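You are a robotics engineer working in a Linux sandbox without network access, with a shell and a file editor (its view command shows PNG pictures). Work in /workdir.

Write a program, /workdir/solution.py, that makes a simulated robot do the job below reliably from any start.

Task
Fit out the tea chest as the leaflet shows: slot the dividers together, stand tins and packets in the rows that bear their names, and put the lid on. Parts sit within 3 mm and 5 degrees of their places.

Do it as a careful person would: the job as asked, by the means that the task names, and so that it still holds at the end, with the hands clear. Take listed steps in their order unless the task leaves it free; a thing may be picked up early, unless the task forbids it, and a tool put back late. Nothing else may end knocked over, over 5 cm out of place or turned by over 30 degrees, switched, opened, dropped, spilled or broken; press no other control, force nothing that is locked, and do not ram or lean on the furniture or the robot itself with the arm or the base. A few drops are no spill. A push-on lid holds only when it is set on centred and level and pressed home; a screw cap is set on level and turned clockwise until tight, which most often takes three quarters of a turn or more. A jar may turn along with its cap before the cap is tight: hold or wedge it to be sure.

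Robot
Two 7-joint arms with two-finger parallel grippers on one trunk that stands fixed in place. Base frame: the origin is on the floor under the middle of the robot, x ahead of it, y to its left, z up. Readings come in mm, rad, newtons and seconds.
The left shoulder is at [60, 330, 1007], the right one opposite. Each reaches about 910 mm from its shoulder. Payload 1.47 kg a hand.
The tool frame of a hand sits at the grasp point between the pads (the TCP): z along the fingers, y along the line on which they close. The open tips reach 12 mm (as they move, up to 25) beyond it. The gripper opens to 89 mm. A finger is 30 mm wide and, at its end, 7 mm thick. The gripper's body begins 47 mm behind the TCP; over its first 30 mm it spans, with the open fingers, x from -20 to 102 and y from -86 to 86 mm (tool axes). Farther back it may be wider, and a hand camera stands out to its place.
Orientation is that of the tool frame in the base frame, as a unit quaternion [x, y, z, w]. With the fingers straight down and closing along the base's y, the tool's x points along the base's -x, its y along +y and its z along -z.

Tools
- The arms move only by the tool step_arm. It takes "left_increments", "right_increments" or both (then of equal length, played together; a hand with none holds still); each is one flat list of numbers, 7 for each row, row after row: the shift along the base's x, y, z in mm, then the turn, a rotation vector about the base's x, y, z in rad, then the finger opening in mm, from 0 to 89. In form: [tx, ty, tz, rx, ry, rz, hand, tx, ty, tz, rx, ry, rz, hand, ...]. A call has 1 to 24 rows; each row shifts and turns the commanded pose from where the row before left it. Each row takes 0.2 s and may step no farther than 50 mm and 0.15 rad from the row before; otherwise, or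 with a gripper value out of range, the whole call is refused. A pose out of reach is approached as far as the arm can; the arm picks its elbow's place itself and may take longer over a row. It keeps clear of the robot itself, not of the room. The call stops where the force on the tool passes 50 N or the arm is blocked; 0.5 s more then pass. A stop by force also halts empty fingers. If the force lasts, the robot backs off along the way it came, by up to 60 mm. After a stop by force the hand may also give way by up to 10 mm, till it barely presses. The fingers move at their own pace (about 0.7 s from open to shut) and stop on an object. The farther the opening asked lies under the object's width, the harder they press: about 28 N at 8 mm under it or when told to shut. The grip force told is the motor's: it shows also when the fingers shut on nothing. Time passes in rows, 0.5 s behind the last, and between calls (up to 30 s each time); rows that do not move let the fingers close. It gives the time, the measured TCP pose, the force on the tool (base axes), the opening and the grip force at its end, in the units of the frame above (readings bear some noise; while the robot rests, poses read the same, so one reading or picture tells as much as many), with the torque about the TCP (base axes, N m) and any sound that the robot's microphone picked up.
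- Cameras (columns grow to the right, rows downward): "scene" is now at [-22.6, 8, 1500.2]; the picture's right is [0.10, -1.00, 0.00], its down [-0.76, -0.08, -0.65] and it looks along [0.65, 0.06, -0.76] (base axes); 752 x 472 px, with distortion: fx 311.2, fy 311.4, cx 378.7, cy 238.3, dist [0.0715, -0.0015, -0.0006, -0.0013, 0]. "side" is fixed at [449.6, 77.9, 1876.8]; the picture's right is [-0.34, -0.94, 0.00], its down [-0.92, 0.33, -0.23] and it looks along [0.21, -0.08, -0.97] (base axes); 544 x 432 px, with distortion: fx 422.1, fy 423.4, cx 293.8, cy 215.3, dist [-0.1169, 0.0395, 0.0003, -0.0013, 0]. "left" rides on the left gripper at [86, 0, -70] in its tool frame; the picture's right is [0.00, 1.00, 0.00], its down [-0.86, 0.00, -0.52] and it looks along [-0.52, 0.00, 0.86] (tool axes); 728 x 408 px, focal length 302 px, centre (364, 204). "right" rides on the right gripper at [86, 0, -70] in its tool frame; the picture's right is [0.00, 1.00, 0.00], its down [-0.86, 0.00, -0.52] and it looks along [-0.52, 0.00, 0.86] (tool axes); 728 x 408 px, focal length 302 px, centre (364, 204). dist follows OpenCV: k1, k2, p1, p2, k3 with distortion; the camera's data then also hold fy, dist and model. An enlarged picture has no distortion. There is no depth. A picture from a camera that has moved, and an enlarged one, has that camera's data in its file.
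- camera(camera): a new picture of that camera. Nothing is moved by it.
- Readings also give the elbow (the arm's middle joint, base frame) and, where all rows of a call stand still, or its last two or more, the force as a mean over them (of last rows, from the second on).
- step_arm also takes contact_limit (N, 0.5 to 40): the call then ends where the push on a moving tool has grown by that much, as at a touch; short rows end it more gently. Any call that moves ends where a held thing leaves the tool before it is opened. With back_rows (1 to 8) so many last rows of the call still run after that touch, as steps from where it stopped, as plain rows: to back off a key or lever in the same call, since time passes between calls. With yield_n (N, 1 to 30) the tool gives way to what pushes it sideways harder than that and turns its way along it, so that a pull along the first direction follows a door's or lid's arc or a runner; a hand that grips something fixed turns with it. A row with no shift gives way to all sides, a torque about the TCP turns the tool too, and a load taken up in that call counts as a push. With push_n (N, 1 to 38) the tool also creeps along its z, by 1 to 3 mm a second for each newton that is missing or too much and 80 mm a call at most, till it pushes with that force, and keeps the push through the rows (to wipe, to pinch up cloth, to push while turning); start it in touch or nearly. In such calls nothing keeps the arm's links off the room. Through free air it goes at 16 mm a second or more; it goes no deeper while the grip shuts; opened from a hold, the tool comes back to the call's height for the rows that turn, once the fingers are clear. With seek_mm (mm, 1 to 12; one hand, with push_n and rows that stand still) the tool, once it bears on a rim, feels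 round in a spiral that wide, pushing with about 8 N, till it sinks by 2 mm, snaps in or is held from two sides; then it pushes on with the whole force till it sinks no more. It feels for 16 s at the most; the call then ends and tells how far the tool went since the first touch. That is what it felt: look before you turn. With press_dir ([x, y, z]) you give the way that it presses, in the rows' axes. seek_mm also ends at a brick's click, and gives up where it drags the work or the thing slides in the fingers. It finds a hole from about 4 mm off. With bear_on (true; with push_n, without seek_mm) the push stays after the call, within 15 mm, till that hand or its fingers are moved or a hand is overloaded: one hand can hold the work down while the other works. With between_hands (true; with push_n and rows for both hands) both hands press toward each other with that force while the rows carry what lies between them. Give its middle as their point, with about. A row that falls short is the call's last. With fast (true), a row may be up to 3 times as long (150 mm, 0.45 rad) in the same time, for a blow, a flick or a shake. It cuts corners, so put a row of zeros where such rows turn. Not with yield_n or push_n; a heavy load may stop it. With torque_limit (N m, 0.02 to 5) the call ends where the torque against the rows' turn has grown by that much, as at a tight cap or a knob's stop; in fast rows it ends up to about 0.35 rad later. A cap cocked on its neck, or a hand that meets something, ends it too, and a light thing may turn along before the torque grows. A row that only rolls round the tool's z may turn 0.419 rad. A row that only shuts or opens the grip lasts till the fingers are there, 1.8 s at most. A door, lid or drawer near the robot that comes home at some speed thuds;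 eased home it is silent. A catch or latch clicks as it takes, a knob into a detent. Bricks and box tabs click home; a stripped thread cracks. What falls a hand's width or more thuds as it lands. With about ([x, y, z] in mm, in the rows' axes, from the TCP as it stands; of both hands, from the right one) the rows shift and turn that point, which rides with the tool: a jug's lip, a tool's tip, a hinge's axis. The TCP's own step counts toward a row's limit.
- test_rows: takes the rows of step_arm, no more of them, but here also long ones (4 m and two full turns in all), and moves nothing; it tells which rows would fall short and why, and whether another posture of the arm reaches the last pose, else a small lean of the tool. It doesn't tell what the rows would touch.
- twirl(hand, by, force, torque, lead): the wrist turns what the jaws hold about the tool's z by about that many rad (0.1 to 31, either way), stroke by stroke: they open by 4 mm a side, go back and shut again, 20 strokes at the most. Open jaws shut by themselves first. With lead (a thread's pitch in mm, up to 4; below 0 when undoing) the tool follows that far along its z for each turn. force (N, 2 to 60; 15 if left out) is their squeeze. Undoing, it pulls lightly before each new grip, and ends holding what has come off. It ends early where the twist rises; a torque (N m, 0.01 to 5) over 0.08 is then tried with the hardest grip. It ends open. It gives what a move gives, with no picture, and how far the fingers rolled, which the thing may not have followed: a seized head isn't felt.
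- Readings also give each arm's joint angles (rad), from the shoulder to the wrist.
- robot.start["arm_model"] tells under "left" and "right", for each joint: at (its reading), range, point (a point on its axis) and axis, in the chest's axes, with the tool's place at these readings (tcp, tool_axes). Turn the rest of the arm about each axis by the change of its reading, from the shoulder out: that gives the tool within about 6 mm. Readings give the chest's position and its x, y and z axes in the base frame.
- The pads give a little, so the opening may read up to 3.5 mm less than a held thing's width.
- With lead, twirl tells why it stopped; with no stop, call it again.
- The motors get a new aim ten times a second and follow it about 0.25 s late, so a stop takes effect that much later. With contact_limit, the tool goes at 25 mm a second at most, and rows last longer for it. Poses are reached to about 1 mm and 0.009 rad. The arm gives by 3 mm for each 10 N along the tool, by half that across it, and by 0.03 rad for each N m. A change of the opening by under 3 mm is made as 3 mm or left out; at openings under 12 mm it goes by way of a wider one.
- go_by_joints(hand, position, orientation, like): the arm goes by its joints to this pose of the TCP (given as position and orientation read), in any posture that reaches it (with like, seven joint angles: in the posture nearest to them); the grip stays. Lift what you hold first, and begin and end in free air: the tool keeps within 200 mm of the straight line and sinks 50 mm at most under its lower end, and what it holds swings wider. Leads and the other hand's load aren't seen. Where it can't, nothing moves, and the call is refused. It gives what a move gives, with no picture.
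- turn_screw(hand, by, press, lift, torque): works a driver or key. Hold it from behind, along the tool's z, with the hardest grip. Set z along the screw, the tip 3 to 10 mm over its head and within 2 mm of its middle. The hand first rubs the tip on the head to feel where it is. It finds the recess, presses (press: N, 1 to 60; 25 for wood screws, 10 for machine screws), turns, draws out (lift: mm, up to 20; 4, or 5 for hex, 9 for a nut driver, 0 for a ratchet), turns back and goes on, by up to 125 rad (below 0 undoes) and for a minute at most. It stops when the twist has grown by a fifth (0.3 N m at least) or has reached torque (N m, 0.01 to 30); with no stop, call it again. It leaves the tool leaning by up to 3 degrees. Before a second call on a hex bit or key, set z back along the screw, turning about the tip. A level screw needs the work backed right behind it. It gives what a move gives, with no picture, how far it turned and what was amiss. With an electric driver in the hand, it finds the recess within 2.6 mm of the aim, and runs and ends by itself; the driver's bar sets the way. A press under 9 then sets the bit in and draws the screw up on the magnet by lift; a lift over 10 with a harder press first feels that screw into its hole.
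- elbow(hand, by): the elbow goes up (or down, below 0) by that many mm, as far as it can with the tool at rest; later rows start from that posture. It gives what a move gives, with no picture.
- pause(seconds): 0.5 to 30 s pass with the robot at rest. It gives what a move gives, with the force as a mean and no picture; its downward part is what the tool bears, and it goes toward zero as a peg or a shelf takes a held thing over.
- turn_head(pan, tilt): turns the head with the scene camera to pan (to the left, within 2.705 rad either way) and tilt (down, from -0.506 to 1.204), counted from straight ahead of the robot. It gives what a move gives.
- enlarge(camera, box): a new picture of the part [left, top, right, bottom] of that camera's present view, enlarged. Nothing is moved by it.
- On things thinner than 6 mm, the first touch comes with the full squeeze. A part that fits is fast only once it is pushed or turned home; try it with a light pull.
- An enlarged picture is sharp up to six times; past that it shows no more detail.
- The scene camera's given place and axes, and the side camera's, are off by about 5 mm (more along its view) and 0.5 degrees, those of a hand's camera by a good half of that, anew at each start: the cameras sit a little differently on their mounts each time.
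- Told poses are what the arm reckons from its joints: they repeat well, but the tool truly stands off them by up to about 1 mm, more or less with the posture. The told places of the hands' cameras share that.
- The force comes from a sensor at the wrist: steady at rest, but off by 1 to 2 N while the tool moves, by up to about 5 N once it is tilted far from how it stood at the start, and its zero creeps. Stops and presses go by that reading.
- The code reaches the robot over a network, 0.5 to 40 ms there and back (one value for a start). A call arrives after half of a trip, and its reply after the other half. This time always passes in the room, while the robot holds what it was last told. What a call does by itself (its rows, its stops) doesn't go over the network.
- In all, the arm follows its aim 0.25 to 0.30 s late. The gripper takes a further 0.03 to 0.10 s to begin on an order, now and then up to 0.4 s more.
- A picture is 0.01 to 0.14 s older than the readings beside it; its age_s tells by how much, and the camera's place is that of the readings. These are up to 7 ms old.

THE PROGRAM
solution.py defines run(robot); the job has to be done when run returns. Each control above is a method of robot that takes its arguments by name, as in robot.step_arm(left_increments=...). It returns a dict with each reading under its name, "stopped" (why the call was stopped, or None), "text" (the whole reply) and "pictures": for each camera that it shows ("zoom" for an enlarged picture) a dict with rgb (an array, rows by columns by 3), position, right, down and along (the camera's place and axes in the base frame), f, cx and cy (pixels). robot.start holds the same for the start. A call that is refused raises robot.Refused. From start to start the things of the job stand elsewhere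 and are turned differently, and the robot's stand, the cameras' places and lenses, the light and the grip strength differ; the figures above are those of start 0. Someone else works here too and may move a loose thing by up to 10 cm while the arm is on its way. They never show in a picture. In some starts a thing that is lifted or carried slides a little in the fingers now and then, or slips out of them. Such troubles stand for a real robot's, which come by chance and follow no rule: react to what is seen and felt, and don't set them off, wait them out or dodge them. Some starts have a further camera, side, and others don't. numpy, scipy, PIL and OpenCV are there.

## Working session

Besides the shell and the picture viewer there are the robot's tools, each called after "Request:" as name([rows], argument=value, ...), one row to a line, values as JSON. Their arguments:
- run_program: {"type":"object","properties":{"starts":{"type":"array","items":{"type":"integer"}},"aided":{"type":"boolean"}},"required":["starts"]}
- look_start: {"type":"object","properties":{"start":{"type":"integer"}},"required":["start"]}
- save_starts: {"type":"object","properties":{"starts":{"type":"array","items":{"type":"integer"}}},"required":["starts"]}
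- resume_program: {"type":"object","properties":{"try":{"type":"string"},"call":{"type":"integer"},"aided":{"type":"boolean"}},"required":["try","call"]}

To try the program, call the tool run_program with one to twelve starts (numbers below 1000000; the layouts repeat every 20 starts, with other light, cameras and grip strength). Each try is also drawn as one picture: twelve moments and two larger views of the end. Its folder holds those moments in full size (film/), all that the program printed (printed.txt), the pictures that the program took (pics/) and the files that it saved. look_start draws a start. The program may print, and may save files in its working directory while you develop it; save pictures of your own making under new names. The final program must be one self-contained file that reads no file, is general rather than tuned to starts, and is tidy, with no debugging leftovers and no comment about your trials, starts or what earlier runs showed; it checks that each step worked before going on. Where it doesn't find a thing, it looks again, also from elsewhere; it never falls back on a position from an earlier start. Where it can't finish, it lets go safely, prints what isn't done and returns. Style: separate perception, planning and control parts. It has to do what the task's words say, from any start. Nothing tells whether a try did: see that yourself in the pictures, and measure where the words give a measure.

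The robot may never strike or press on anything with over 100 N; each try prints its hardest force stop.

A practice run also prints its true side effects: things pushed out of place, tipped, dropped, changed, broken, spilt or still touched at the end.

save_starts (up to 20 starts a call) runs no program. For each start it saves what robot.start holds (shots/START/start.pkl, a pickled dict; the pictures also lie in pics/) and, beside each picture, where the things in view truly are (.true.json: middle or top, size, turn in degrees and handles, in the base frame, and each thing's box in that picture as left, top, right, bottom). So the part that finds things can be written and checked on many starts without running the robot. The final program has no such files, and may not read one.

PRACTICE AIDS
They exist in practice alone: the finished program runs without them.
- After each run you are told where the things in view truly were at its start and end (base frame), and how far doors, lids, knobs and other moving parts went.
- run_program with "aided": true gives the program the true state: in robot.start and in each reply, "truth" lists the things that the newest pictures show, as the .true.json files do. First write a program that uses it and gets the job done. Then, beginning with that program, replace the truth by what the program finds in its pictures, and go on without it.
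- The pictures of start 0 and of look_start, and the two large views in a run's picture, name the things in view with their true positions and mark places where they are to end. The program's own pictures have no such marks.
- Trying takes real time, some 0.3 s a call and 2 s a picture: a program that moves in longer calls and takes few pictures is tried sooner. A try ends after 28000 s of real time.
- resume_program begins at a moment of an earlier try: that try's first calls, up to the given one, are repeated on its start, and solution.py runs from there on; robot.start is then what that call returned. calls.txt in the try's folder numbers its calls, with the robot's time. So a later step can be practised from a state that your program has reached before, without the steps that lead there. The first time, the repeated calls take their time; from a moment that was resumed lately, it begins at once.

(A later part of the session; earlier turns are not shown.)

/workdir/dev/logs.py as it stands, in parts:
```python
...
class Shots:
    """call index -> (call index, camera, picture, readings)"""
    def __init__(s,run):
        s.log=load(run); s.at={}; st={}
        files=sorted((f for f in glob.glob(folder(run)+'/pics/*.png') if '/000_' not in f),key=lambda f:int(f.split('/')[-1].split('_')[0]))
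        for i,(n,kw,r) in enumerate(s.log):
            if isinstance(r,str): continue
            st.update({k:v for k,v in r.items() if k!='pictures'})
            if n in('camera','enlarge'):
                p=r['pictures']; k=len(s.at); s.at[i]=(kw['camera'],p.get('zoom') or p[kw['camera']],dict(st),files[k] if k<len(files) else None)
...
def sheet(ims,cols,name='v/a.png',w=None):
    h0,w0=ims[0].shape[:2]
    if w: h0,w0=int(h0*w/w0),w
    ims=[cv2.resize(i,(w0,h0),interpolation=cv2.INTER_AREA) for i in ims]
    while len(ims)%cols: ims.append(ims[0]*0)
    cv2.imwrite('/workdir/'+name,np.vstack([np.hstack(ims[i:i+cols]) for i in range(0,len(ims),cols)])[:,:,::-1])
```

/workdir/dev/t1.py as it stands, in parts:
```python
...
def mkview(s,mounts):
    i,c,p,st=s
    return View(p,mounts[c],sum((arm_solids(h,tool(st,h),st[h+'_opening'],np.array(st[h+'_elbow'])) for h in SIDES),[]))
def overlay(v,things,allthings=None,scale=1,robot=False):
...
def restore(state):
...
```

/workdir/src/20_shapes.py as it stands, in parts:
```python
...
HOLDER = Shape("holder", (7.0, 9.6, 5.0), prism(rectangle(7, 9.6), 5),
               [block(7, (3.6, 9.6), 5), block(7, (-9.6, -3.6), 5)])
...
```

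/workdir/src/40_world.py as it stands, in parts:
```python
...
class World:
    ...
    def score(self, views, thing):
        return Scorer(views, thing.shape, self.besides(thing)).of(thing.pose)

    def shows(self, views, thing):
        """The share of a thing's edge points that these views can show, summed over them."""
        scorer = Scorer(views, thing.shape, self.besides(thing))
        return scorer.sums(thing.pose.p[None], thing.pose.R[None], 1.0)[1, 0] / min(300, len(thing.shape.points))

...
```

```bash
cd /workdir; ./nt 010 0 75 | cut -c1-170 | head -150
```

```text
[3] r t564 n13 [-173.3 -361.4 176.4] -> [429. -420.2 1000. ] F [0.1 0. -0.5] op 51.2 
[4] l t568 n16 [209.8 -380.2 -99.7] -> [640.7 40.5 900.6] F [0.4 0.6 0.2] op 54.0 
[5] track chest n1 0.55 [670.2 40.4 728. ] yaw 0.1 up [-0. -0.] d [-0.3 -0.1 -0.6] [-0. 0. 0.] 
[5] track milk t n1 0.68 [736.6 138.9 760.3] yaw 0.1 up [-0. -0.] d [-0.3 -0.3 0.2] [-0. 0. -0.] | [-0.6 -0.9 -0.3] yaw -90.0 tilt 0
[5] track milk t n1 0.64 [603.1 139.3 760.1] yaw 0.1 up [-0. -0.] d [-0.3 -0. 0. ] [0. -0. -0.] | [-0.1 -0.3 -0.1] yaw -90.0 tilt 0
[5] track milk t n1 0.67 [669.4 140.2 760.2] yaw 0.1 up [-0. -0.] d [-0.3 0.2 0.1] [0. -0. -0.] | [-0.4 -0.2 -0.2] yaw -90.0 tilt 0
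[5] track cocoa n1 0.71 [669.9 73.8 762.3] yaw 0.1 up [-0. -0.] d [-0.2 -0.3 0.1] [-0. -0. -0.] | [-0.9 -0.8 -0.3] yaw -90.0 tilt 0
[5] track cocoa n1 0.59 [603.9 73.1 762.3] yaw 0.1 up [-0. -0.] d [-0.2 -0.7 0. ] [0. 0. 0.] | [-0.9 -0.1 -0.3] yaw -90.0 tilt 0
[5] track cocoa n1 0.72 [735.3 74.8 762.2] yaw 0.1 up [-0. -0.] d [0. 0. 0.2] [0. 0. -0.] | [-0.3 -0.8 -0.2] yaw -88.0 tilt 0
[5] track tea pa n1 0.56 [667.8 7.3 761.4] yaw 1.0 up [-0. -0.] d [-3.2 -0.1 -0. ] [0. 0. 0.5] | [2.2 -0.3 -0.4] yaw -90.0 tilt 0
[5] track tea pa n1 0.56 [738.4 6. 761.4] yaw 0.5 up [-0. -0.] d [1.7 -2.2 -0. ] [0. -0. 0.3] | [-2.4 1. -0.4] yaw -90.0 tilt 0
[5] track tea pa n1 0.46 [605.3 7.2 761.2] yaw -0.4 up [-0. -0.] d [0. 0. 0.] [0. 0. 0.] | [-1.3 -0.2 -0.2] yaw -90.0 tilt 0
[6] l t574 n14 [-210.7 379.5 99.4] -> [430. 419. 999.6] F [0.2 0.6 -0.1] op 54.0 
[6] SURVEY
[9] track chest n3 0.79 [670.2 39.9 728.3] yaw 0.1 up [-0. -0.] d [0.1 -0.4 0.4] [0. -0. -0.] 
[9] track lid n3 0.77 [769.3 352.4 728. ] yaw -179.8 up [-0. -0.] d [0.1 0.1 -0.2] [0. -0. 0.] 
[9] track milk t n3 0.81 [736.6 138.7 760.7] yaw 0.1 up [-0. -0.] d [-0. 0.2 0. ] [0. 0. -0.] | [-0.6 -0.7 -0.7] yaw -90.0 tilt 0
[9] track milk t n3 0.78 [603.1 138.7 760.6] yaw 0.1 up [-0. -0.] d [-0.1 -0.2 0.1] [0. 0. 0.] | [-0.1 0.3 -0.6] yaw -90.0 tilt 0
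[9] track milk t n3 0.79 [669.5 139.8 760.6] yaw 0.1 up [-0. -0.] d [-0. -0. 0.1] [-0. 0. 0.] | [-0.5 0.2 -0.6] yaw -90.0 tilt 0
[9] track cocoa n3 0.74 [669.9 73.5 762.7] yaw 0.1 up [-0. -0.] d [-0.1 0.1 0. ] [0. -0. -0.] | [-0.9 -0.5 -0.7] yaw -90.0 tilt 0
[9] track cocoa n3 0.75 [603.5 73. 762.7] yaw 0.1 up [-0. -0.] d [-0.4 0.3 0. ] [0. 0. -0.] | [-0.5 -0. -0.7] yaw -90.0 tilt 0
[9] track cocoa n3 0.83 [735.4 74.4 762.6] yaw 0.1 up [-0. -0.] d [0. 0.1 0. ] [-0. 0. -0.] | [-0.4 -0.4 -0.6] yaw -88.0 tilt 0
[9] track tea pa n3 0.80 [669.7 7.1 761.9] yaw 0.5 up [-0. -0.] d [1.9 0.2 0.1] [0. -0. -0.5] | [0.3 -0.1 -0.9] yaw -90.0 tilt 0
[9] track tea pa n3 0.76 [736. 7.7 761.8] yaw 0.3 up [-0. -0.] d [-2.5 2.2 0. ] [0. -0. -0.2] | [0. -0.7 -0.8] yaw -90.0 tilt 0
[9] track tea pa n3 0.81 [604.4 6.8 761.6] yaw -0.2 up [-0. -0.] d [-1. 0. 0.1] [-0. -0. 0.1] | [-0.4 0.2 -0.6] yaw -90.0 tilt 0
[9] track sugar n3 0.76 [669.7 -59.1 762. ] yaw 0.9 up [-0. -0.] d [-1.6 0.1 0.1] [0. -0. 0.6] | [0.3 0.1 -1. ] yaw -90.0 tilt 0
[9] track sugar n3 0.81 [603.5 -59.1 761.4] yaw 0.7 up [-0. -0.] d [-0.9 0.1 0.1] [0. -0. 0.6] | [-0.5 0.1 -0.4] yaw -90.0 tilt 0
[9] track sugar n3 0.79 [734.8 -58.3 761.7] yaw 1.1 up [-0. -0.] d [-0.9 0.1 0.1] [0. -0. 1.] | [0.2 -0.7 -0.7] yaw -90.0 tilt 0
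[9] SURVEYED missing [] cpu 6
[9] FILL tea packet [0. -33. 33.] cpu 6
[10] r t582 n19 [237.7 427.6 -182.1] -> [667.8 6.9 818.4] F [0.4 0.1 -0.2] op 55.2 
[11] track chest n1 0.68 [670.8 40.7 729.1] yaw 0.1 up [-0. -0.] d [0.6 0.8 0.8] [0. -0. -0.] 
[11] track tea pa n1 0.86 [671.6 7.8 763.1] yaw 0.3 up [-0. -0.] d [3.2 0.1 0.4] [0. -0. -0.7] | [-1.6 -0.8 -2.1] yaw -90.0 tilt 0
[11] approach False
[11] TROUBLE no tea packet is at hand
[12] r t586 n15 [-237.8 -426.9 181.6] -> [429.3 -419.7 999.1] F [-0.2 0.1 -0.5] op 55.2 
[12] SURVEY
[15] track chest n3 0.78 [670.1 39.9 728.5] yaw 0.1 up [-0. -0.] d [-0.8 -0.8 -0.7] [-0. -0. 0.] 
[15] track lid n3 0.78 [769.1 352.3 728.1] yaw -179.8 up [-0. -0.] d [-0. 0.1 -0. ] [0. -0. 0.] 
[15] track milk t n3 0.77 [736.4 138.7 760.9] yaw 0.1 up [-0. -0.] d [-0. 0.2 0. ] [-0. 0. 0.] | [-0.4 -0.7 -0.9] yaw -90.0 tilt 0
[15] track milk t n3 0.79 [602.9 138.7 760.7] yaw 0.1 up [-0. -0.] d [-0.1 -0.2 0.1] [0. 0. 0.] | [0.1 0.3 -0.7] yaw -90.0 tilt 0
[15] track milk t n3 0.77 [669.3 139.8 760.8] yaw 0.1 up [-0. -0.] d [-0. -0.1 0.1] [-0. -0. 0.] | [-0.3 0.2 -0.8] yaw -90.0 tilt 0
[15] track cocoa n3 0.72 [669.8 73.6 762.8] yaw 0.1 up [-0. -0.] d [-0.1 0.1 0. ] [0. -0. -0.] | [-0.8 -0.6 -0.8] yaw -90.0 tilt 0
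[15] track cocoa n3 0.67 [603.4 73. 762.9] yaw 0.1 up [-0. -0.] d [-0.4 0.3 0. ] [0. -0. -0.] | [-0.4 -0. -0.9] yaw -90.0 tilt 0
[15] track cocoa n3 0.82 [735.3 74.4 762.8] yaw 0.1 up [-0. -0.] d [0.1 0. 0. ] [-0. 0. 0.] | [-0.3 -0.4 -0.8] yaw -88.0 tilt 0
[15] track tea pa n3 0.77 [669.2 7. 762.3] yaw 0.4 up [-0. -0.] d [-1.6 -0. 0. ] [-0. -0. 0.1] | [0.8 0. -1.3] yaw -90.0 tilt 0
[15] track tea pa n3 0.75 [735.5 7.7 762. ] yaw 0.4 up [-0. -0.] d [-0.4 -0. 0. ] [0. -0. 0.1] | [0.5 -0.7 -1. ] yaw -90.0 tilt 0
[15] track tea pa n3 0.73 [604.3 6.6 761.8] yaw -0.3 up [-0. -0.] d [-0.9 -0.1 0.1] [-0. -0. 0.1] | [-0.3 0.4 -0.8] yaw -90.0 tilt 0
[15] track sugar n3 0.78 [669.7 -59.1 762.1] yaw 0.9 up [-0. -0.] d [-1.4 0.1 0.1] [0. -0. 0.6] | [0.3 0.1 -1.1] yaw -90.0 tilt 0
[15] track sugar n3 0.79 [603.5 -59.1 761.5] yaw 0.9 up [-0. -0.] d [-0.8 0.2 0. ] [0. -0. 0.8] | [-0.5 0.1 -0.5] yaw -90.0 tilt 0
[15] track sugar n3 0.74 [734.7 -58.3 761.9] yaw 0.9 up [-0. -0.] d [-0.9 0.1 0.1] [0. -0. 0.9] | [0.3 -0.7 -0.9] yaw -90.0 tilt 0
[15] SURVEYED missing [] cpu 10
[16] l t594 n16 [210.1 -379.6 -99.4] -> [640.2 40.6 901.2] F [0.2 0.3 0.1] op 54.0 
[17] track chest n1 0.58 [670.3 40. 728.2] yaw 0.1 up [-0. -0.] d [0.2 0.1 -0.3] [-0. 0. -0.1] 
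[17] track milk t n1 0.67 [736.6 138.6 760.8] yaw 0.1 up [-0. -0.] d [-0.1 0. 0.2] [-0. 0. -0.] | [-0.6 -0.6 -0.8] yaw -90.0 tilt 0
[17] track milk t n1 0.65 [603.2 139. 760.4] yaw 0.1 up [-0. -0.] d [-0.1 0. 0. ] [0. -0. -0.] | [-0.2 -0. -0.4] yaw -90.0 tilt 0
[17] track milk t n1 0.70 [669.5 139.9 760.5] yaw 0.1 up [-0. -0.] d [-0.1 0.1 0.1] [-0. -0. 0.] | [-0.5 0.1 -0.5] yaw -90.0 tilt 0
[17] track cocoa n1 0.72 [670.1 73.5 762.7] yaw 0.1 up [-0. -0.] d [-0. 0. 0.2] [0. -0. -0.] | [-1.1 -0.5 -0.7] yaw -90.0 tilt 0
[17] track cocoa n1 0.52 [603.9 72.7 762.6] yaw 0.1 up [-0. -0.] d [-0.1 -0.1 0.1] [0. 0. 0.] | [-0.9 0.3 -0.6] yaw -90.0 tilt 0
[17] track cocoa n1 0.73 [735.4 74.4 762.6] yaw 0.1 up [-0. -0.] d [-0.1 0. 0.2] [-0. 0. -0.] | [-0.4 -0.4 -0.6] yaw -88.0 tilt 0
[17] track tea pa n1 0.60 [670.6 7.2 762.2] yaw -0.0 up [-0. -0.] d [-0.4 0.1 0.2] [0. -0. -0.3] | [-0.6 -0.2 -1.2] yaw -90.0 tilt 0
[17] track tea pa n1 0.60 [738.3 5.6 761.6] yaw 0.3 up [-0. -0.] d [2.3 -2.1 -0. ] [0. -0. 0.1] | [-2.3 1.4 -0.6] yaw -90.0 tilt 0
[17] track tea pa n1 0.55 [605.3 7.2 761.5] yaw -0.4 up [-0. -0.] d [-0.1 0.3 0.1] [0. -0. -0.] | [-1.3 -0.2 -0.5] yaw -90.0 tilt 0
[17] track sugar n1 0.63 [671.1 -58.8 761.8] yaw 0.2 up [0. -0.] d [-0.2 0.4 0.1] [-0. -0. -0.] | [-1.1 -0.2 -0.8] yaw -90.0 tilt 0
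[17] track sugar n1 0.64 [604. -59.3 761.3] yaw 0.1 up [0. -0.] d [-0.4 -0.2 0.2] [-0. -0. 0.] | [-1. 0.3 -0.3] yaw -90.0 tilt 0
[17] track sugar n1 0.60 [735.3 -58.2 761.6] yaw 0.4 up [0. -0.] d [-0.4 0.2 0.1] [-0. 0. 0.4] | [-0.3 -0.8 -0.6] yaw -90.0 tilt 0
[17] FILL tea packet [66. -33. 33.] cpu 12
[18] l t600 n14 [-210.2 379.4 98.8] -> [428.7 419.4 998.9] F [0.3 0.7 0.1] op 54.0 
[19] r t604 n19 [307.5 424.7 -179.8] -> [721. -16.9 999.1] F [0.2 0.2 -0.5] op 50.1 
[19] TROUBLE the right arm fell short
[20] r t608 n15 [-291. -403.1 0.9] -> [429.3 -418.4 1000.7] F [0. 0.2 -0.8] op 50.1 
[20] SURVEY
[23] track chest n3 0.79 [670.2 39.8 728.2] yaw 0.1 up [0. -0.] d [-0.1 -0.1 0.1] [0. -0. 0.] 
[23] track lid n3 0.78 [769.1 352.2 728.2] yaw -179.8 up [-0. -0.] d [0. -0. -0.] [0. -0. -0.] 
[23] track milk t n3 0.80 [736.4 138.6 760.8] yaw 0.1 up [-0. -0.] d [-0.1 0.1 0. ] [-0. 0. -0.] | [-0.4 -0.6 -0.8] yaw -90.0 tilt 0
[23] track milk t n3 0.77 [603. 138.6 760.6] yaw 0.1 up [-0. -0.] d [0. -0.3 0.1] [0. 0. 0.] | [-0. 0.4 -0.6] yaw -90.0 tilt 0
[23] track milk t n3 0.79 [669.3 139.6 760.6] yaw 0.1 up [-0. -0.] d [-0.1 -0.1 0. ] [-0. 0. 0.] | [-0.3 0.4 -0.6] yaw -90.0 tilt 0
[23] track cocoa n3 0.73 [669.8 73.4 762.7] yaw 0.1 up [-0. -0.] d [-0.2 0. 0. ] [0. -0. -0.] | [-0.8 -0.4 -0.7] yaw -90.0 tilt 0
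[23] track cocoa n3 0.70 [603.5 72.9 762.7] yaw 0.1 up [-0. -0.] d [-0.4 0.3 0. ] [0. -0. 0.] | [-0.5 0.1 -0.7] yaw -90.0 tilt 0
[23] track cocoa n3 0.81 [735.2 74.2 762.6] yaw 0.1 up [-0. -0.] d [-0. -0.1 0. ] [-0. 0. 0.] | [-0.2 -0.2 -0.6] yaw -88.0 tilt 0
[23] track tea pa n3 0.77 [669.3 6.8 762.3] yaw 0.1 up [-0. -0.] d [-1.2 -0.2 0. ] [0. -0. 0.1] | [0.7 0.2 -1.3] yaw -90.0 tilt 0
[23] track tea pa n3 0.78 [736. 7.5 761.6] yaw 0.2 up [-0. -0.] d [-2.2 2. -0. ] [-0. -0. -0.2] | [-0. -0.5 -0.6] yaw -90.0 tilt 0
[23] track tea pa n3 0.76 [604.3 6.5 761.6] yaw -0.2 up [-0. -0.] d [-1. -0.5 0.1] [0. -0. 0.2] | [-0.3 0.5 -0.6] yaw -90.0 tilt 0
[23] track sugar n3 0.79 [669.6 -59.2 762. ] yaw 0.7 up [-0. -0.] d [-1.4 -0.2 0.1] [0. -0. 0.4] | [0.4 0.2 -1. ] yaw -90.0 tilt 0
[23] track sugar n3 0.81 [603.4 -59.1 761.5] yaw 0.5 up [-0. -0.] d [-0.6 0.4 0.1] [0. -0. 0.3] | [-0.4 0.1 -0.5] yaw -90.0 tilt 0
[23] track sugar n3 0.80 [734.8 -58.4 761.7] yaw 0.9 up [-0. -0.] d [-0.5 -0.1 0.1] [0. -0. 0.4] | [0.2 -0.6 -0.7] yaw -90.0 tilt 0
[23] SURVEYED missing [] cpu 16
[24] l t615 n16 [210.4 -379.6 -99.1] -> [639.7 38.6 900.8] F [0.3 0.5 0.3] op 54.0 
[25] track chest n1 0.54 [669.4 39.8 727.5] yaw 0.0 up [0. -0.] d [-0.8 0. -0.7] [0. 0. -0.1] 
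[25] track milk t n1 0.64 [735.9 138.1 760.2] yaw 0.0 up [-0. -0.] d [0.1 -0.3 0.2] [-0. -0. -0.] | [0.1 -0.1 -0.2] yaw -90.0 tilt 0
[25] track milk t n1 0.67 [602.5 138.9 759.7] yaw 0.0 up [-0. -0.] d [0.1 -0. 0. ] [0. -0. -0.] | [0.5 0.1 0.3] yaw -90.0 tilt 0
[25] track milk t n1 0.66 [668.8 139.7 759.9] yaw 0.0 up [-0. -0.] d [0.1 -0.2 0.1] [-0. -0. 0.] | [0.2 0.3 0.1] yaw -90.0 tilt 0
[25] track cocoa n1 0.71 [669.3 73.3 762.1] yaw 0.0 up [0. -0.] d [0.1 -0.1 0.1] [-0. -0. 0.] | [-0.3 -0.3 -0.1] yaw -90.0 tilt 0
[25] track cocoa n1 0.55 [603. 72.3 761.9] yaw 0.0 up [0. -0.] d [-0.1 -0.3 0.1] [-0. 0. 0.] | [-0. 0.7 0.1] yaw -90.0 tilt 0
[25] track cocoa n1 0.74 [734.5 74.1 762. ] yaw 0.0 up [0. -0.] d [-0. -0.1 0.2] [-0. 0. -0.] | [0.5 -0.1 -0. ] yaw -88.0 tilt 0
[25] track tea pa n1 0.55 [669.7 7.2 761.6] yaw 0.3 up [0. -0.] d [0. 0.1 0.2] [0. -0. 0.3] | [0.3 -0.2 -0.6] yaw -90.0 tilt 0
[25] track tea pa n1 0.49 [735.2 7.4 760.9] yaw 0.1 up [0. -0.] d [0. 0. 0.] [0. 0. 0.] | [0.8 -0.4 0.1] yaw -90.0 tilt 0
[26] l t620 n14 [-209.7 381.4 99.2] -> [429.5 421.1 1000.1] F [0.2 0.5 0. ] op 54.0 
[26] SURVEY
[29] track chest n3 0.78 [669.8 40.1 728.6] yaw 0.1 up [0. -0.] d [0.4 0.3 1.2] [-0. -0. 0.1] 
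[29] track lid n3 0.76 [769. 352.6 728.1] yaw -179.8 up [-0. -0.] d [-0.1 0.4 -0.1] [0. -0. 0.] 
[29] track milk t n3 0.80 [735.8 138.9 761.4] yaw 0.1 up [0. -0.] d [-0.4 0.4 -0. ] [-0. 0. -0.] | [0.2 -0.9 -1.4] yaw -90.0 tilt 0
[29] track milk t n3 0.80 [602.6 138.9 761. ] yaw 0.1 up [0. -0.] d [-0.2 -0.2 0.1] [0. -0. 0.] | [0.4 0.1 -1. ] yaw -90.0 tilt 0
[29] track milk t n3 0.79 [668.8 140. 761.2] yaw 0.1 up [0. -0.] d [-0.3 0. 0.1] [-0. -0. 0.] | [0.2 0. -1.2] yaw -90.0 tilt 0
[29] track cocoa n3 0.74 [669.3 73.7 763.3] yaw 0.1 up [0. -0.] d [-0.4 0.2 0. ] [0. -0. 0.] | [-0.3 -0.7 -1.3] yaw -90.0 tilt 0
[29] track cocoa n3 0.68 [603. 73.3 763.2] yaw 0.1 up [0. -0.] d [-0.4 0.8 0. ] [0. -0. 0.] | [-0. -0.3 -1.2] yaw -90.0 tilt 0
[29] track cocoa n3 0.81 [734.7 74.6 763.2] yaw 0.1 up [0. -0.] d [-0.2 0.2 -0. ] [-0. 0. 0.] | [0.3 -0.6 -1.2] yaw -88.0 tilt 0
[29] track tea pa n3 0.75 [668.7 7.3 762.8] yaw 0.4 up [0. -0.] d [-1.5 -0.2 0. ] [-0. -0. 0.] | [1.3 -0.3 -1.8] yaw -90.0 tilt 0
[29] track tea pa n3 0.78 [735.5 8. 762.1] yaw 0.2 up [0. -0.] d [-0.1 0.2 0.1] [-0. -0. 0.] | [0.5 -1. -1.1] yaw -90.0 tilt 0
[29] track tea pa n3 0.73 [604. 6.9 762. ] yaw -0.3 up [0. -0.] d [-1. -0.3 0.1] [-0. -0. 0.1] | [0. 0.1 -1. ] yaw -90.0 tilt 0
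[29] track sugar n3 0.76 [669.2 -58.9 762.4] yaw 1.1 up [0. -0.] d [-1.5 -0.3 0.1] [0. -0. 0.8] | [0.8 -0.1 -1.4] yaw -90.0 tilt 0
[29] track sugar n3 0.81 [603. -58.9 761.9] yaw 0.9 up [0. -0.] d [-0.6 0.4 0.1] [0. -0. 0.7] | [-0. -0.1 -0.9] yaw -90.0 tilt 0
[29] track sugar n3 0.80 [734.4 -58.1 762.1] yaw 1.2 up [0. -0.] d [-0.6 -0.1 0.1] [0. -0. 0.8] | [0.6 -0.9 -1.1] yaw -90.0 tilt 0
[29] SURVEYED missing [] cpu 20
[29] FILL lid [0. 0. 15.] cpu 20
[30] l t627 n15 [335.3 -68.9 -164.7] -> [764.8 351.6 834.8] F [0.2 0.4 -0.8] op 54.0 
[31] track lid n1 0.56 [768.8 352.6 727.3] yaw -179.9 up [-0. -0.] d [-0.4 0.3 -0.9] [0. -0. -0.1] 
[31] approach True
[32] l t628 n1 [-0.3 1. -0.3] -> [765.2 353. 835.6] F [0.3 0.5 -0.2] op 54.0 
[33] l t630 n6 [-0.7 -0.4 -25.8] -> [763.9 352.1 809.1] F [0.6 0. 0.2] op 54.0 
[34] l t630 n1 [0.6 0.5 0.7] -> [764.5 353. 809.7] F [0.5 0.3 -0.1] op 54.0 
[35] l t632 n1 [0. 0. 0.] -> [764.5 352.5 809.7] F [0.1 -0.8 0.1] op 27.6 
[35] take None
[36] l t636 n18 [-99. -312.5 72.3] -> [665. 40.8 881.8] F [-0.3 0. -4.4] op 27.6 [669.1 40.4 799.4] yaw -179.8 up [0.1 0.4] 
[37] track chest n1 0.46 [669.8 40.1 728.6] yaw 0.1 up [0. -0.] d [0. 0. 0.] [0. 0. 0.] 
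[37] track chest n1 0.46 [669.8 40.1 728.6] yaw 0.1 up [0. -0.] d [0. 0. 0.] [0. 0. 0.] 
[37] TROUBLE the chest is not where it was
[38] l t641 n20 [99.5 311.7 -52.1] -> [765.1 352.9 830.3] F [-0.1 0.2 -3.6] op 27.6 [769.9 353.1 747.9] yaw -179.7 up [-0.3 -0.1] 
[39] l t644 n11 [0. 0. -26.6] -> [764.9 353.2 809.8] F [0.1 0.2 1.8] op 27.6 TOUCH [769.7 353.4 727.4] yaw -179.7 up [-0.3 -0.1] 
[40] l t645 n1 [0. 0. -2.] -> [765. 353.1 809.8] F [-1.2 -0.3 4.4] op 27.6 [769.8 353.3 727.4] yaw -179.7 up [-0.3 -0.1] 
[41] l t647 n1 [0. 0. 0.] -> [764.9 353.2 810. ] F [-0.1 -0.1 4. ] op 36.8 
[42] l t648 n3 [0.1 -0.1 33.9] -> [764.1 353.1 841.5] F [0. 0.1 3.7] op 36.8 
[42] put_down None
[43] l t651 n12 [-334.1 66.9 158.5] -> [429.8 419.5 999.9] F [-0.5 0.2 4. ] op 36.8 
[43] SURVEY
[46] track chest n3 0.78 [669.7 40. 728.6] yaw 0.1 up [0. -0.] d [-0.1 -0.1 0. ] [-0. -0. -0.] 
[46] track lid n3 0.77 [770.9 354.1 727.2] yaw -179.6 up [-0.3 -0.1] d [1.1 0.8 -0.2] [0. 0. 0.] 
[46] track milk t n3 0.80 [735.7 138.8 761.4] yaw 0.1 up [-0. -0.] d [-0.4 0.3 -0. ] [0. 0. -0.] | [0.3 -0.8 -1.4] yaw -90.0 tilt 0
[46] track milk t n3 0.79 [602.6 138.8 761. ] yaw 0.1 up [-0. -0.] d [-0.1 -0.3 0.1] [0. -0. 0.] | [0.4 0.2 -1. ] yaw -90.0 tilt 0
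[46] track milk t n3 0.79 [668.8 139.8 761.2] yaw 0.1 up [-0. -0.] d [-0.2 -0. 0. ] [0. -0. 0.] | [0.2 0.2 -1.2] yaw -90.0 tilt 0
[46] track cocoa n3 0.76 [669.2 73.7 763.3] yaw 0.1 up [-0. -0.] d [-0.4 0.2 0. ] [0. -0. -0.] | [-0.2 -0.7 -1.3] yaw -90.0 tilt 0
[46] track cocoa n3 0.69 [602.9 73.2 763.2] yaw 0.1 up [-0. -0.] d [-0.4 0.8 0. ] [0. -0. 0.] | [0.1 -0.2 -1.2] yaw -90.0 tilt 0
[46] track cocoa n3 0.79 [734.6 74.6 763.2] yaw 0.1 up [-0. -0.] d [-0.2 0.2 -0. ] [-0. 0. -0.] | [0.4 -0.6 -1.2] yaw -88.0 tilt 0
[46] track tea pa n3 0.76 [668.6 7.3 762.9] yaw 0.4 up [-0. -0.] d [-1.5 -0.1 0. ] [-0. -0. 0.] | [1.4 -0.3 -1.9] yaw -90.0 tilt 0
[46] track tea pa n3 0.78 [735.5 7.9 762.1] yaw 0.3 up [-0. -0.] d [-0.1 0.2 0.1] [0. -0. 0.1] | [0.5 -0.9 -1.1] yaw -90.0 tilt 0
[46] track tea pa n3 0.75 [603.8 6.9 762.1] yaw -0.3 up [0. -0.] d [-1. -0.3 0.1] [-0. -0. 0.1] | [0.2 0.1 -1.1] yaw -90.0 tilt 0
[46] track sugar n3 0.76 [669.2 -58.9 762.4] yaw 1.1 up [0. -0.] d [-1.4 -0.2 0.1] [0. -0. 0.8] | [0.8 -0.1 -1.4] yaw -90.0 tilt 0
[46] track sugar n3 0.82 [603.1 -58.9 761.9] yaw 0.8 up [0. -0.] d [-0.4 0.4 0.1] [0. -0. 0.7] | [-0.1 -0.1 -0.9] yaw -90.0 tilt 0
[46] track sugar n3 0.81 [734.3 -58.1 762.1] yaw 1.3 up [0. -0.] d [-0.6 -0.1 0.1] [0. -0. 0.8] | [0.7 -0.9 -1.1] yaw -90.0 tilt 0
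[46] SURVEYED missing [] cpu 24
```

View /workdir/runs/010_start100/film.png

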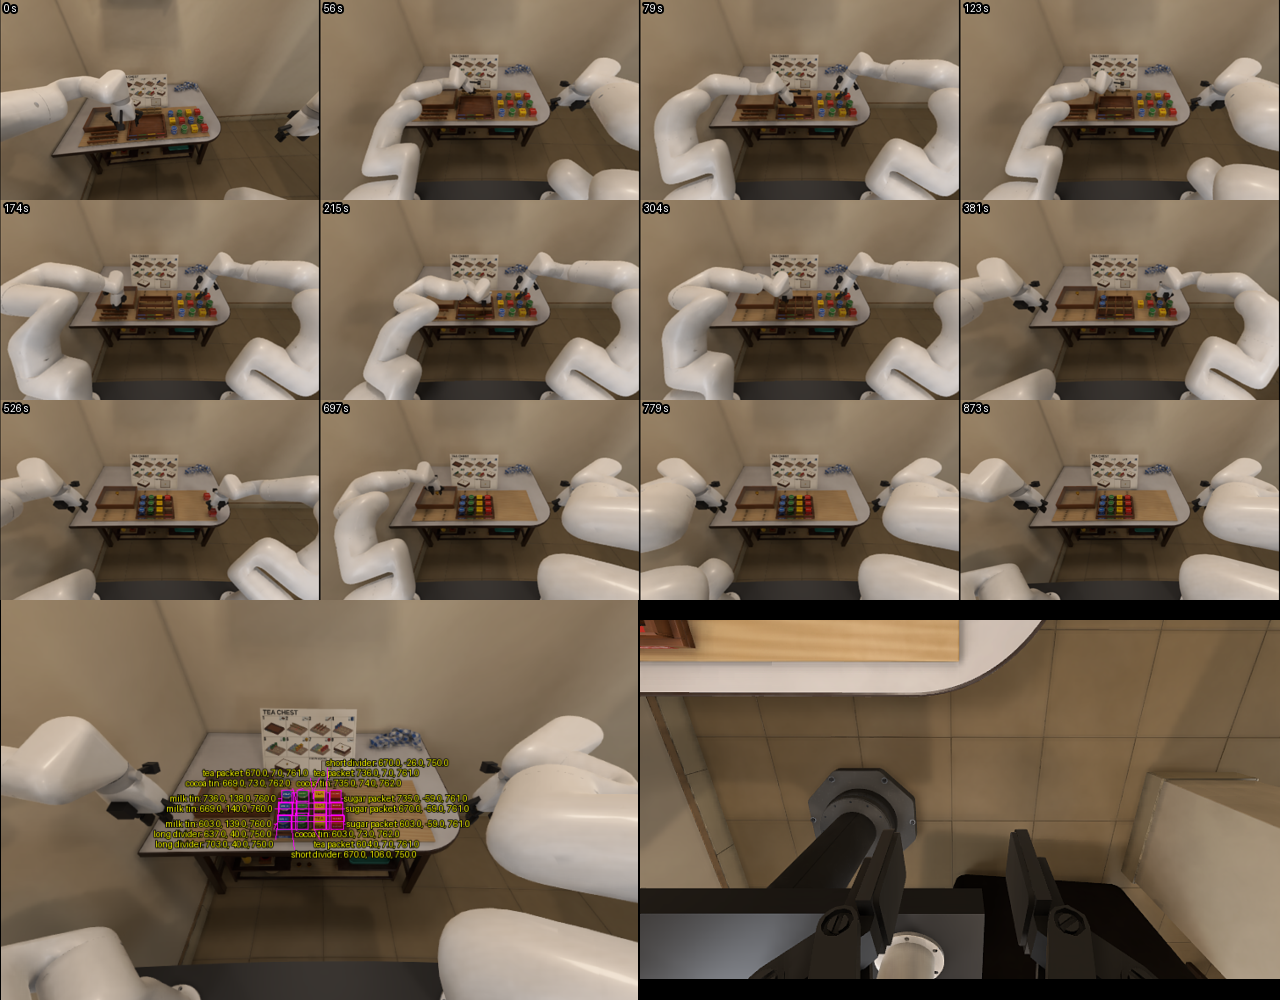

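```bash
cd /workdir; cat > dev/t7.py <<'E'
exec(open('/workdir/dev/t1.py').read())
run=sys.argv[1]; S=Shots(run); ims=[]
for c in map(int,sys.argv[2:]):
    W,m=restore(S.log[c][2]['state']); v=mkview(S[c],m)
    print([ (t.shape.name[:5],round(W.score([v],t),2)) for t in W.things if W.shows([v],t)>.1])
    ims.append(overlay(v,[t for t in W.things if t.shape is not HOLDER],W.things,2))
sheet(ims,1)
E
python3 dev/t7.py 010 5 37
```

```text
[('chest', 0.05), ('lid', 0.0), ('long ', 0.0), ('short', 0.0), ('short', 0.03), ('milk ', 0.0), ('milk ', 0.01), ('milk ', 0.0), ('cocoa', 0.01), ('cocoa', 0.01), ('cocoa', 0.0), ('tea p', 0.01), ('tea p', 0.0), ('tea p', 0.01), ('sugar', 0.0), ('sugar', 0.01), ('sugar', 0.0), ('holde', 0.11), ('holde', 0.13), ('holde', 0.13), ('long ', 0.0), ('short', 0.01)]
[('chest', 0.0), ('lid', 0.07), ('long ', 0.02), ('short', 0.0), ('short', 0.0), ('milk ', 0.0), ('milk ', 0.0), ('milk ', 0.0), ('cocoa', 0.0), ('cocoa', 0.0), ('tea p', 0.0), ('tea p', 0.0), ('tea p', 0.15), ('sugar', 0.0), ('sugar', 0.0), ('sugar', 0.0), ('long ', 0.02), ('short', 0.0)]
```

View /workdir/v/a.png

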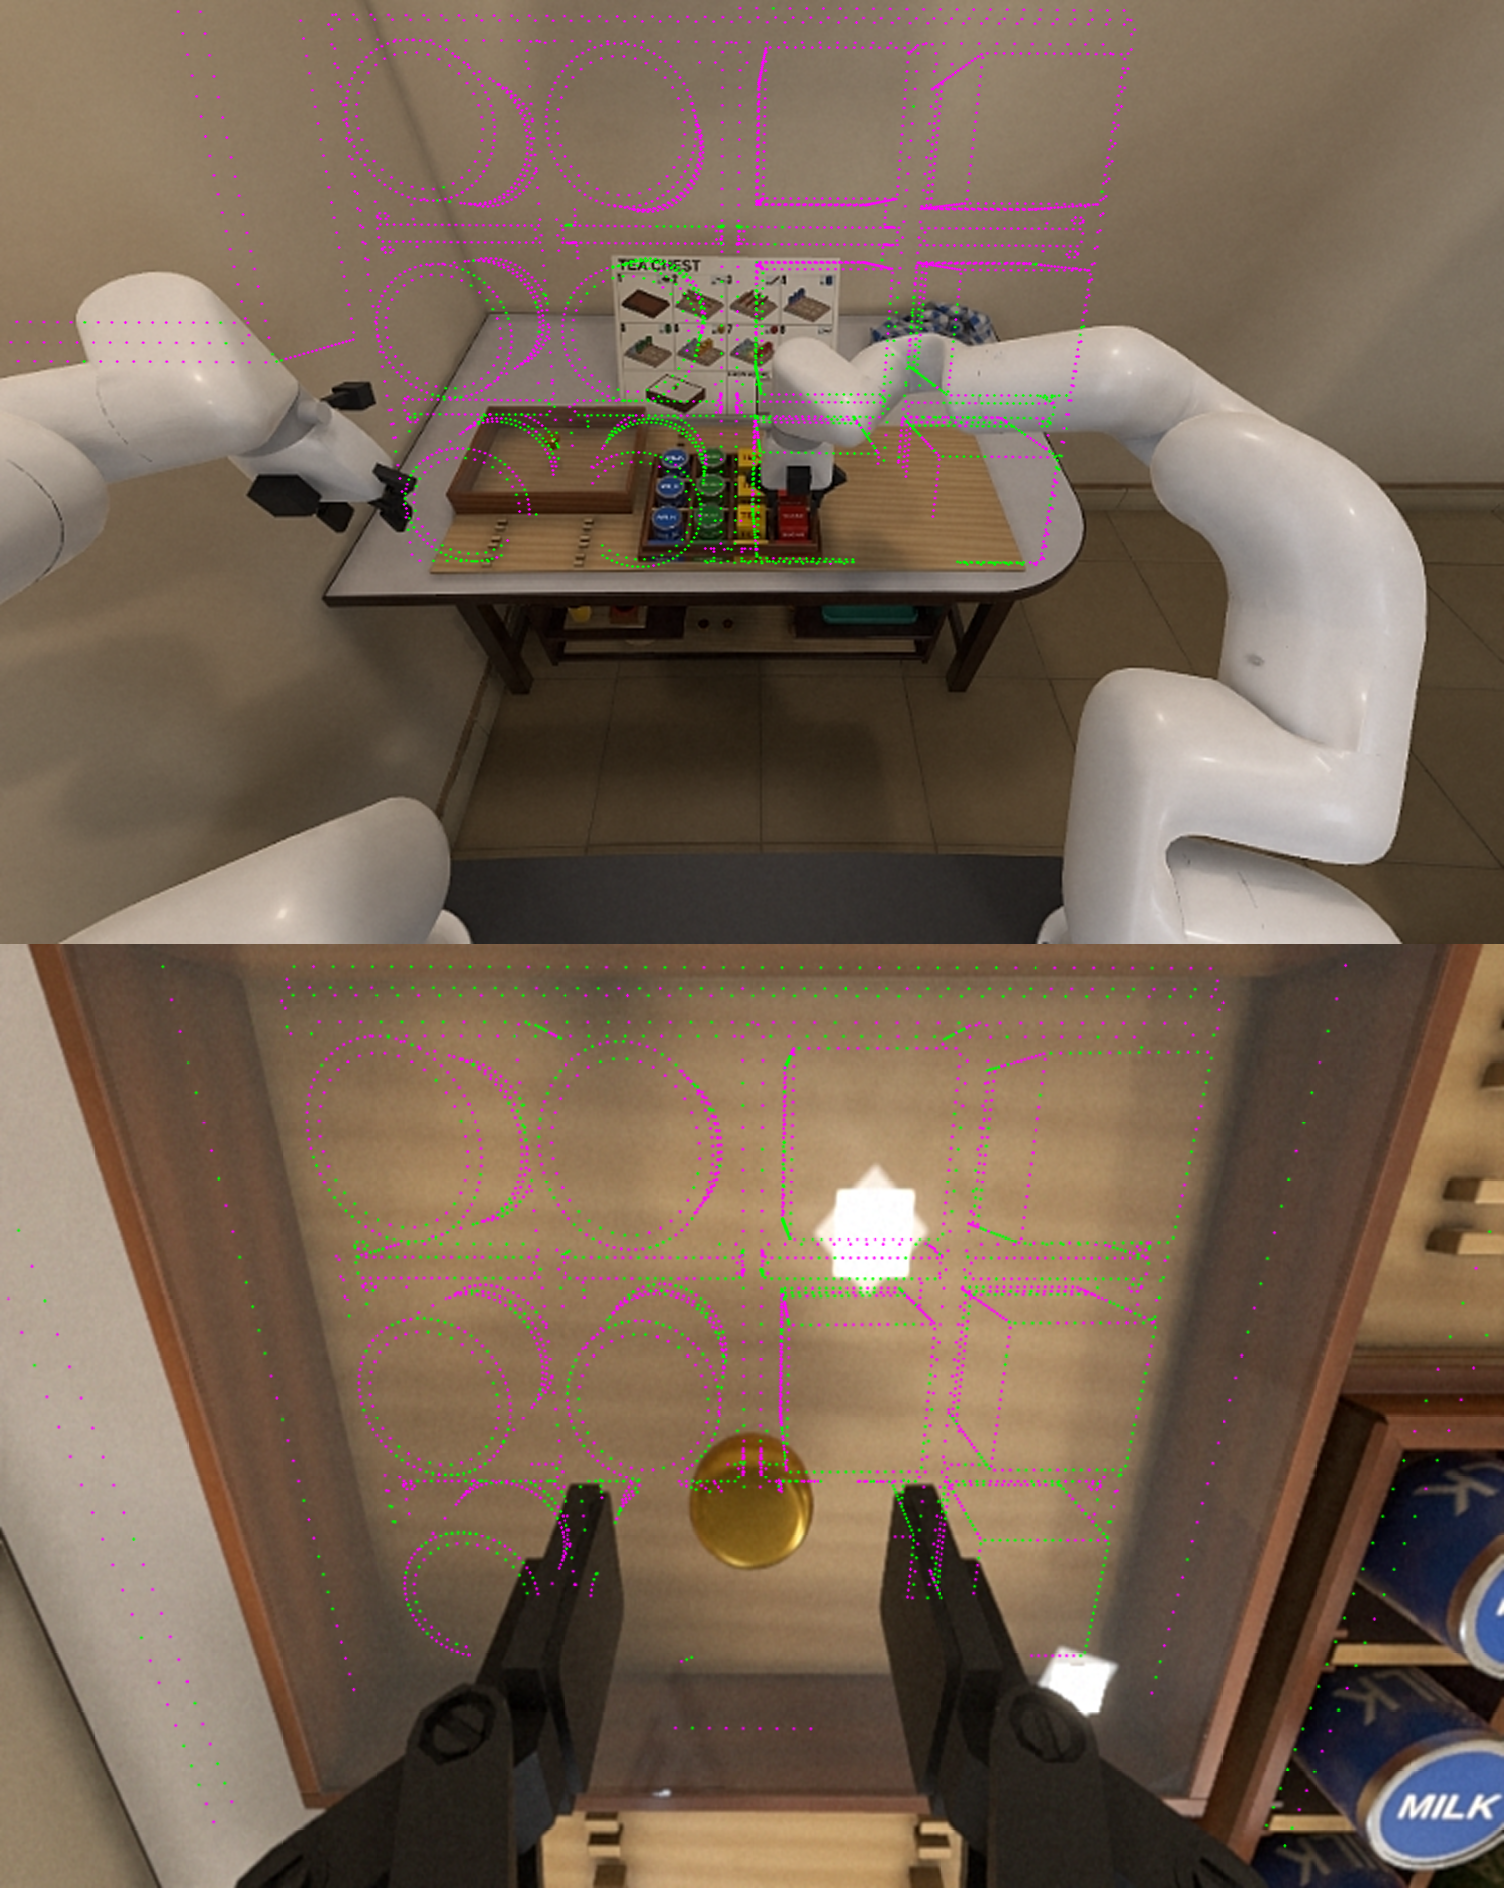

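```bash
cd /workdir; ls runs/010_start100/pics | head -5; python3 - <<'E'
s=open('dev/logs.py').read()
s=s.replace("        for i,(n,kw,r) in enumerate(s.log):","        files=files[max(0,len(files)-sum(l[0] in('camera','enlarge') for l in s.log)):]\n        for i,(n,kw,r) in enumerate(s.log):")
open('dev/logs.py','w').write(s)
E
python3 dev/t7.py 010 5 37
```

```text
483_right.json
483_right.png
485_scene.json
485_scene.png
488_left.json
[('chest', 0.54), ('lid', 0.66), ('long ', 0.73), ('short', 0.6), ('short', 0.52), ('milk ', 0.63), ('milk ', 0.65), ('milk ', 0.66), ('cocoa', 0.68), ('cocoa', 0.54), ('cocoa', 0.71), ('tea p', 0.5), ('tea p', 0.4), ('tea p', 0.46), ('sugar', 0.63), ('sugar', 0.54), ('sugar', 0.61), ('holde', 0.35), ('holde', 0.3), ('holde', 0.3), ('long ', 0.74), ('short', 0.56)]
[('chest', 0.37), ('lid', 0.22), ('long ', 0.55), ('short', 0.04), ('short', 0.01), ('milk ', 0.36), ('milk ', 0.04), ('milk ', 0.33), ('cocoa', 0.33), ('cocoa', 0.61), ('tea p', 0.02), ('tea p', 0.04), ('tea p', 0.11), ('sugar', 0.29), ('sugar', 0.27), ('sugar', 0.48), ('long ', 0.61), ('short', 0.04)]
```

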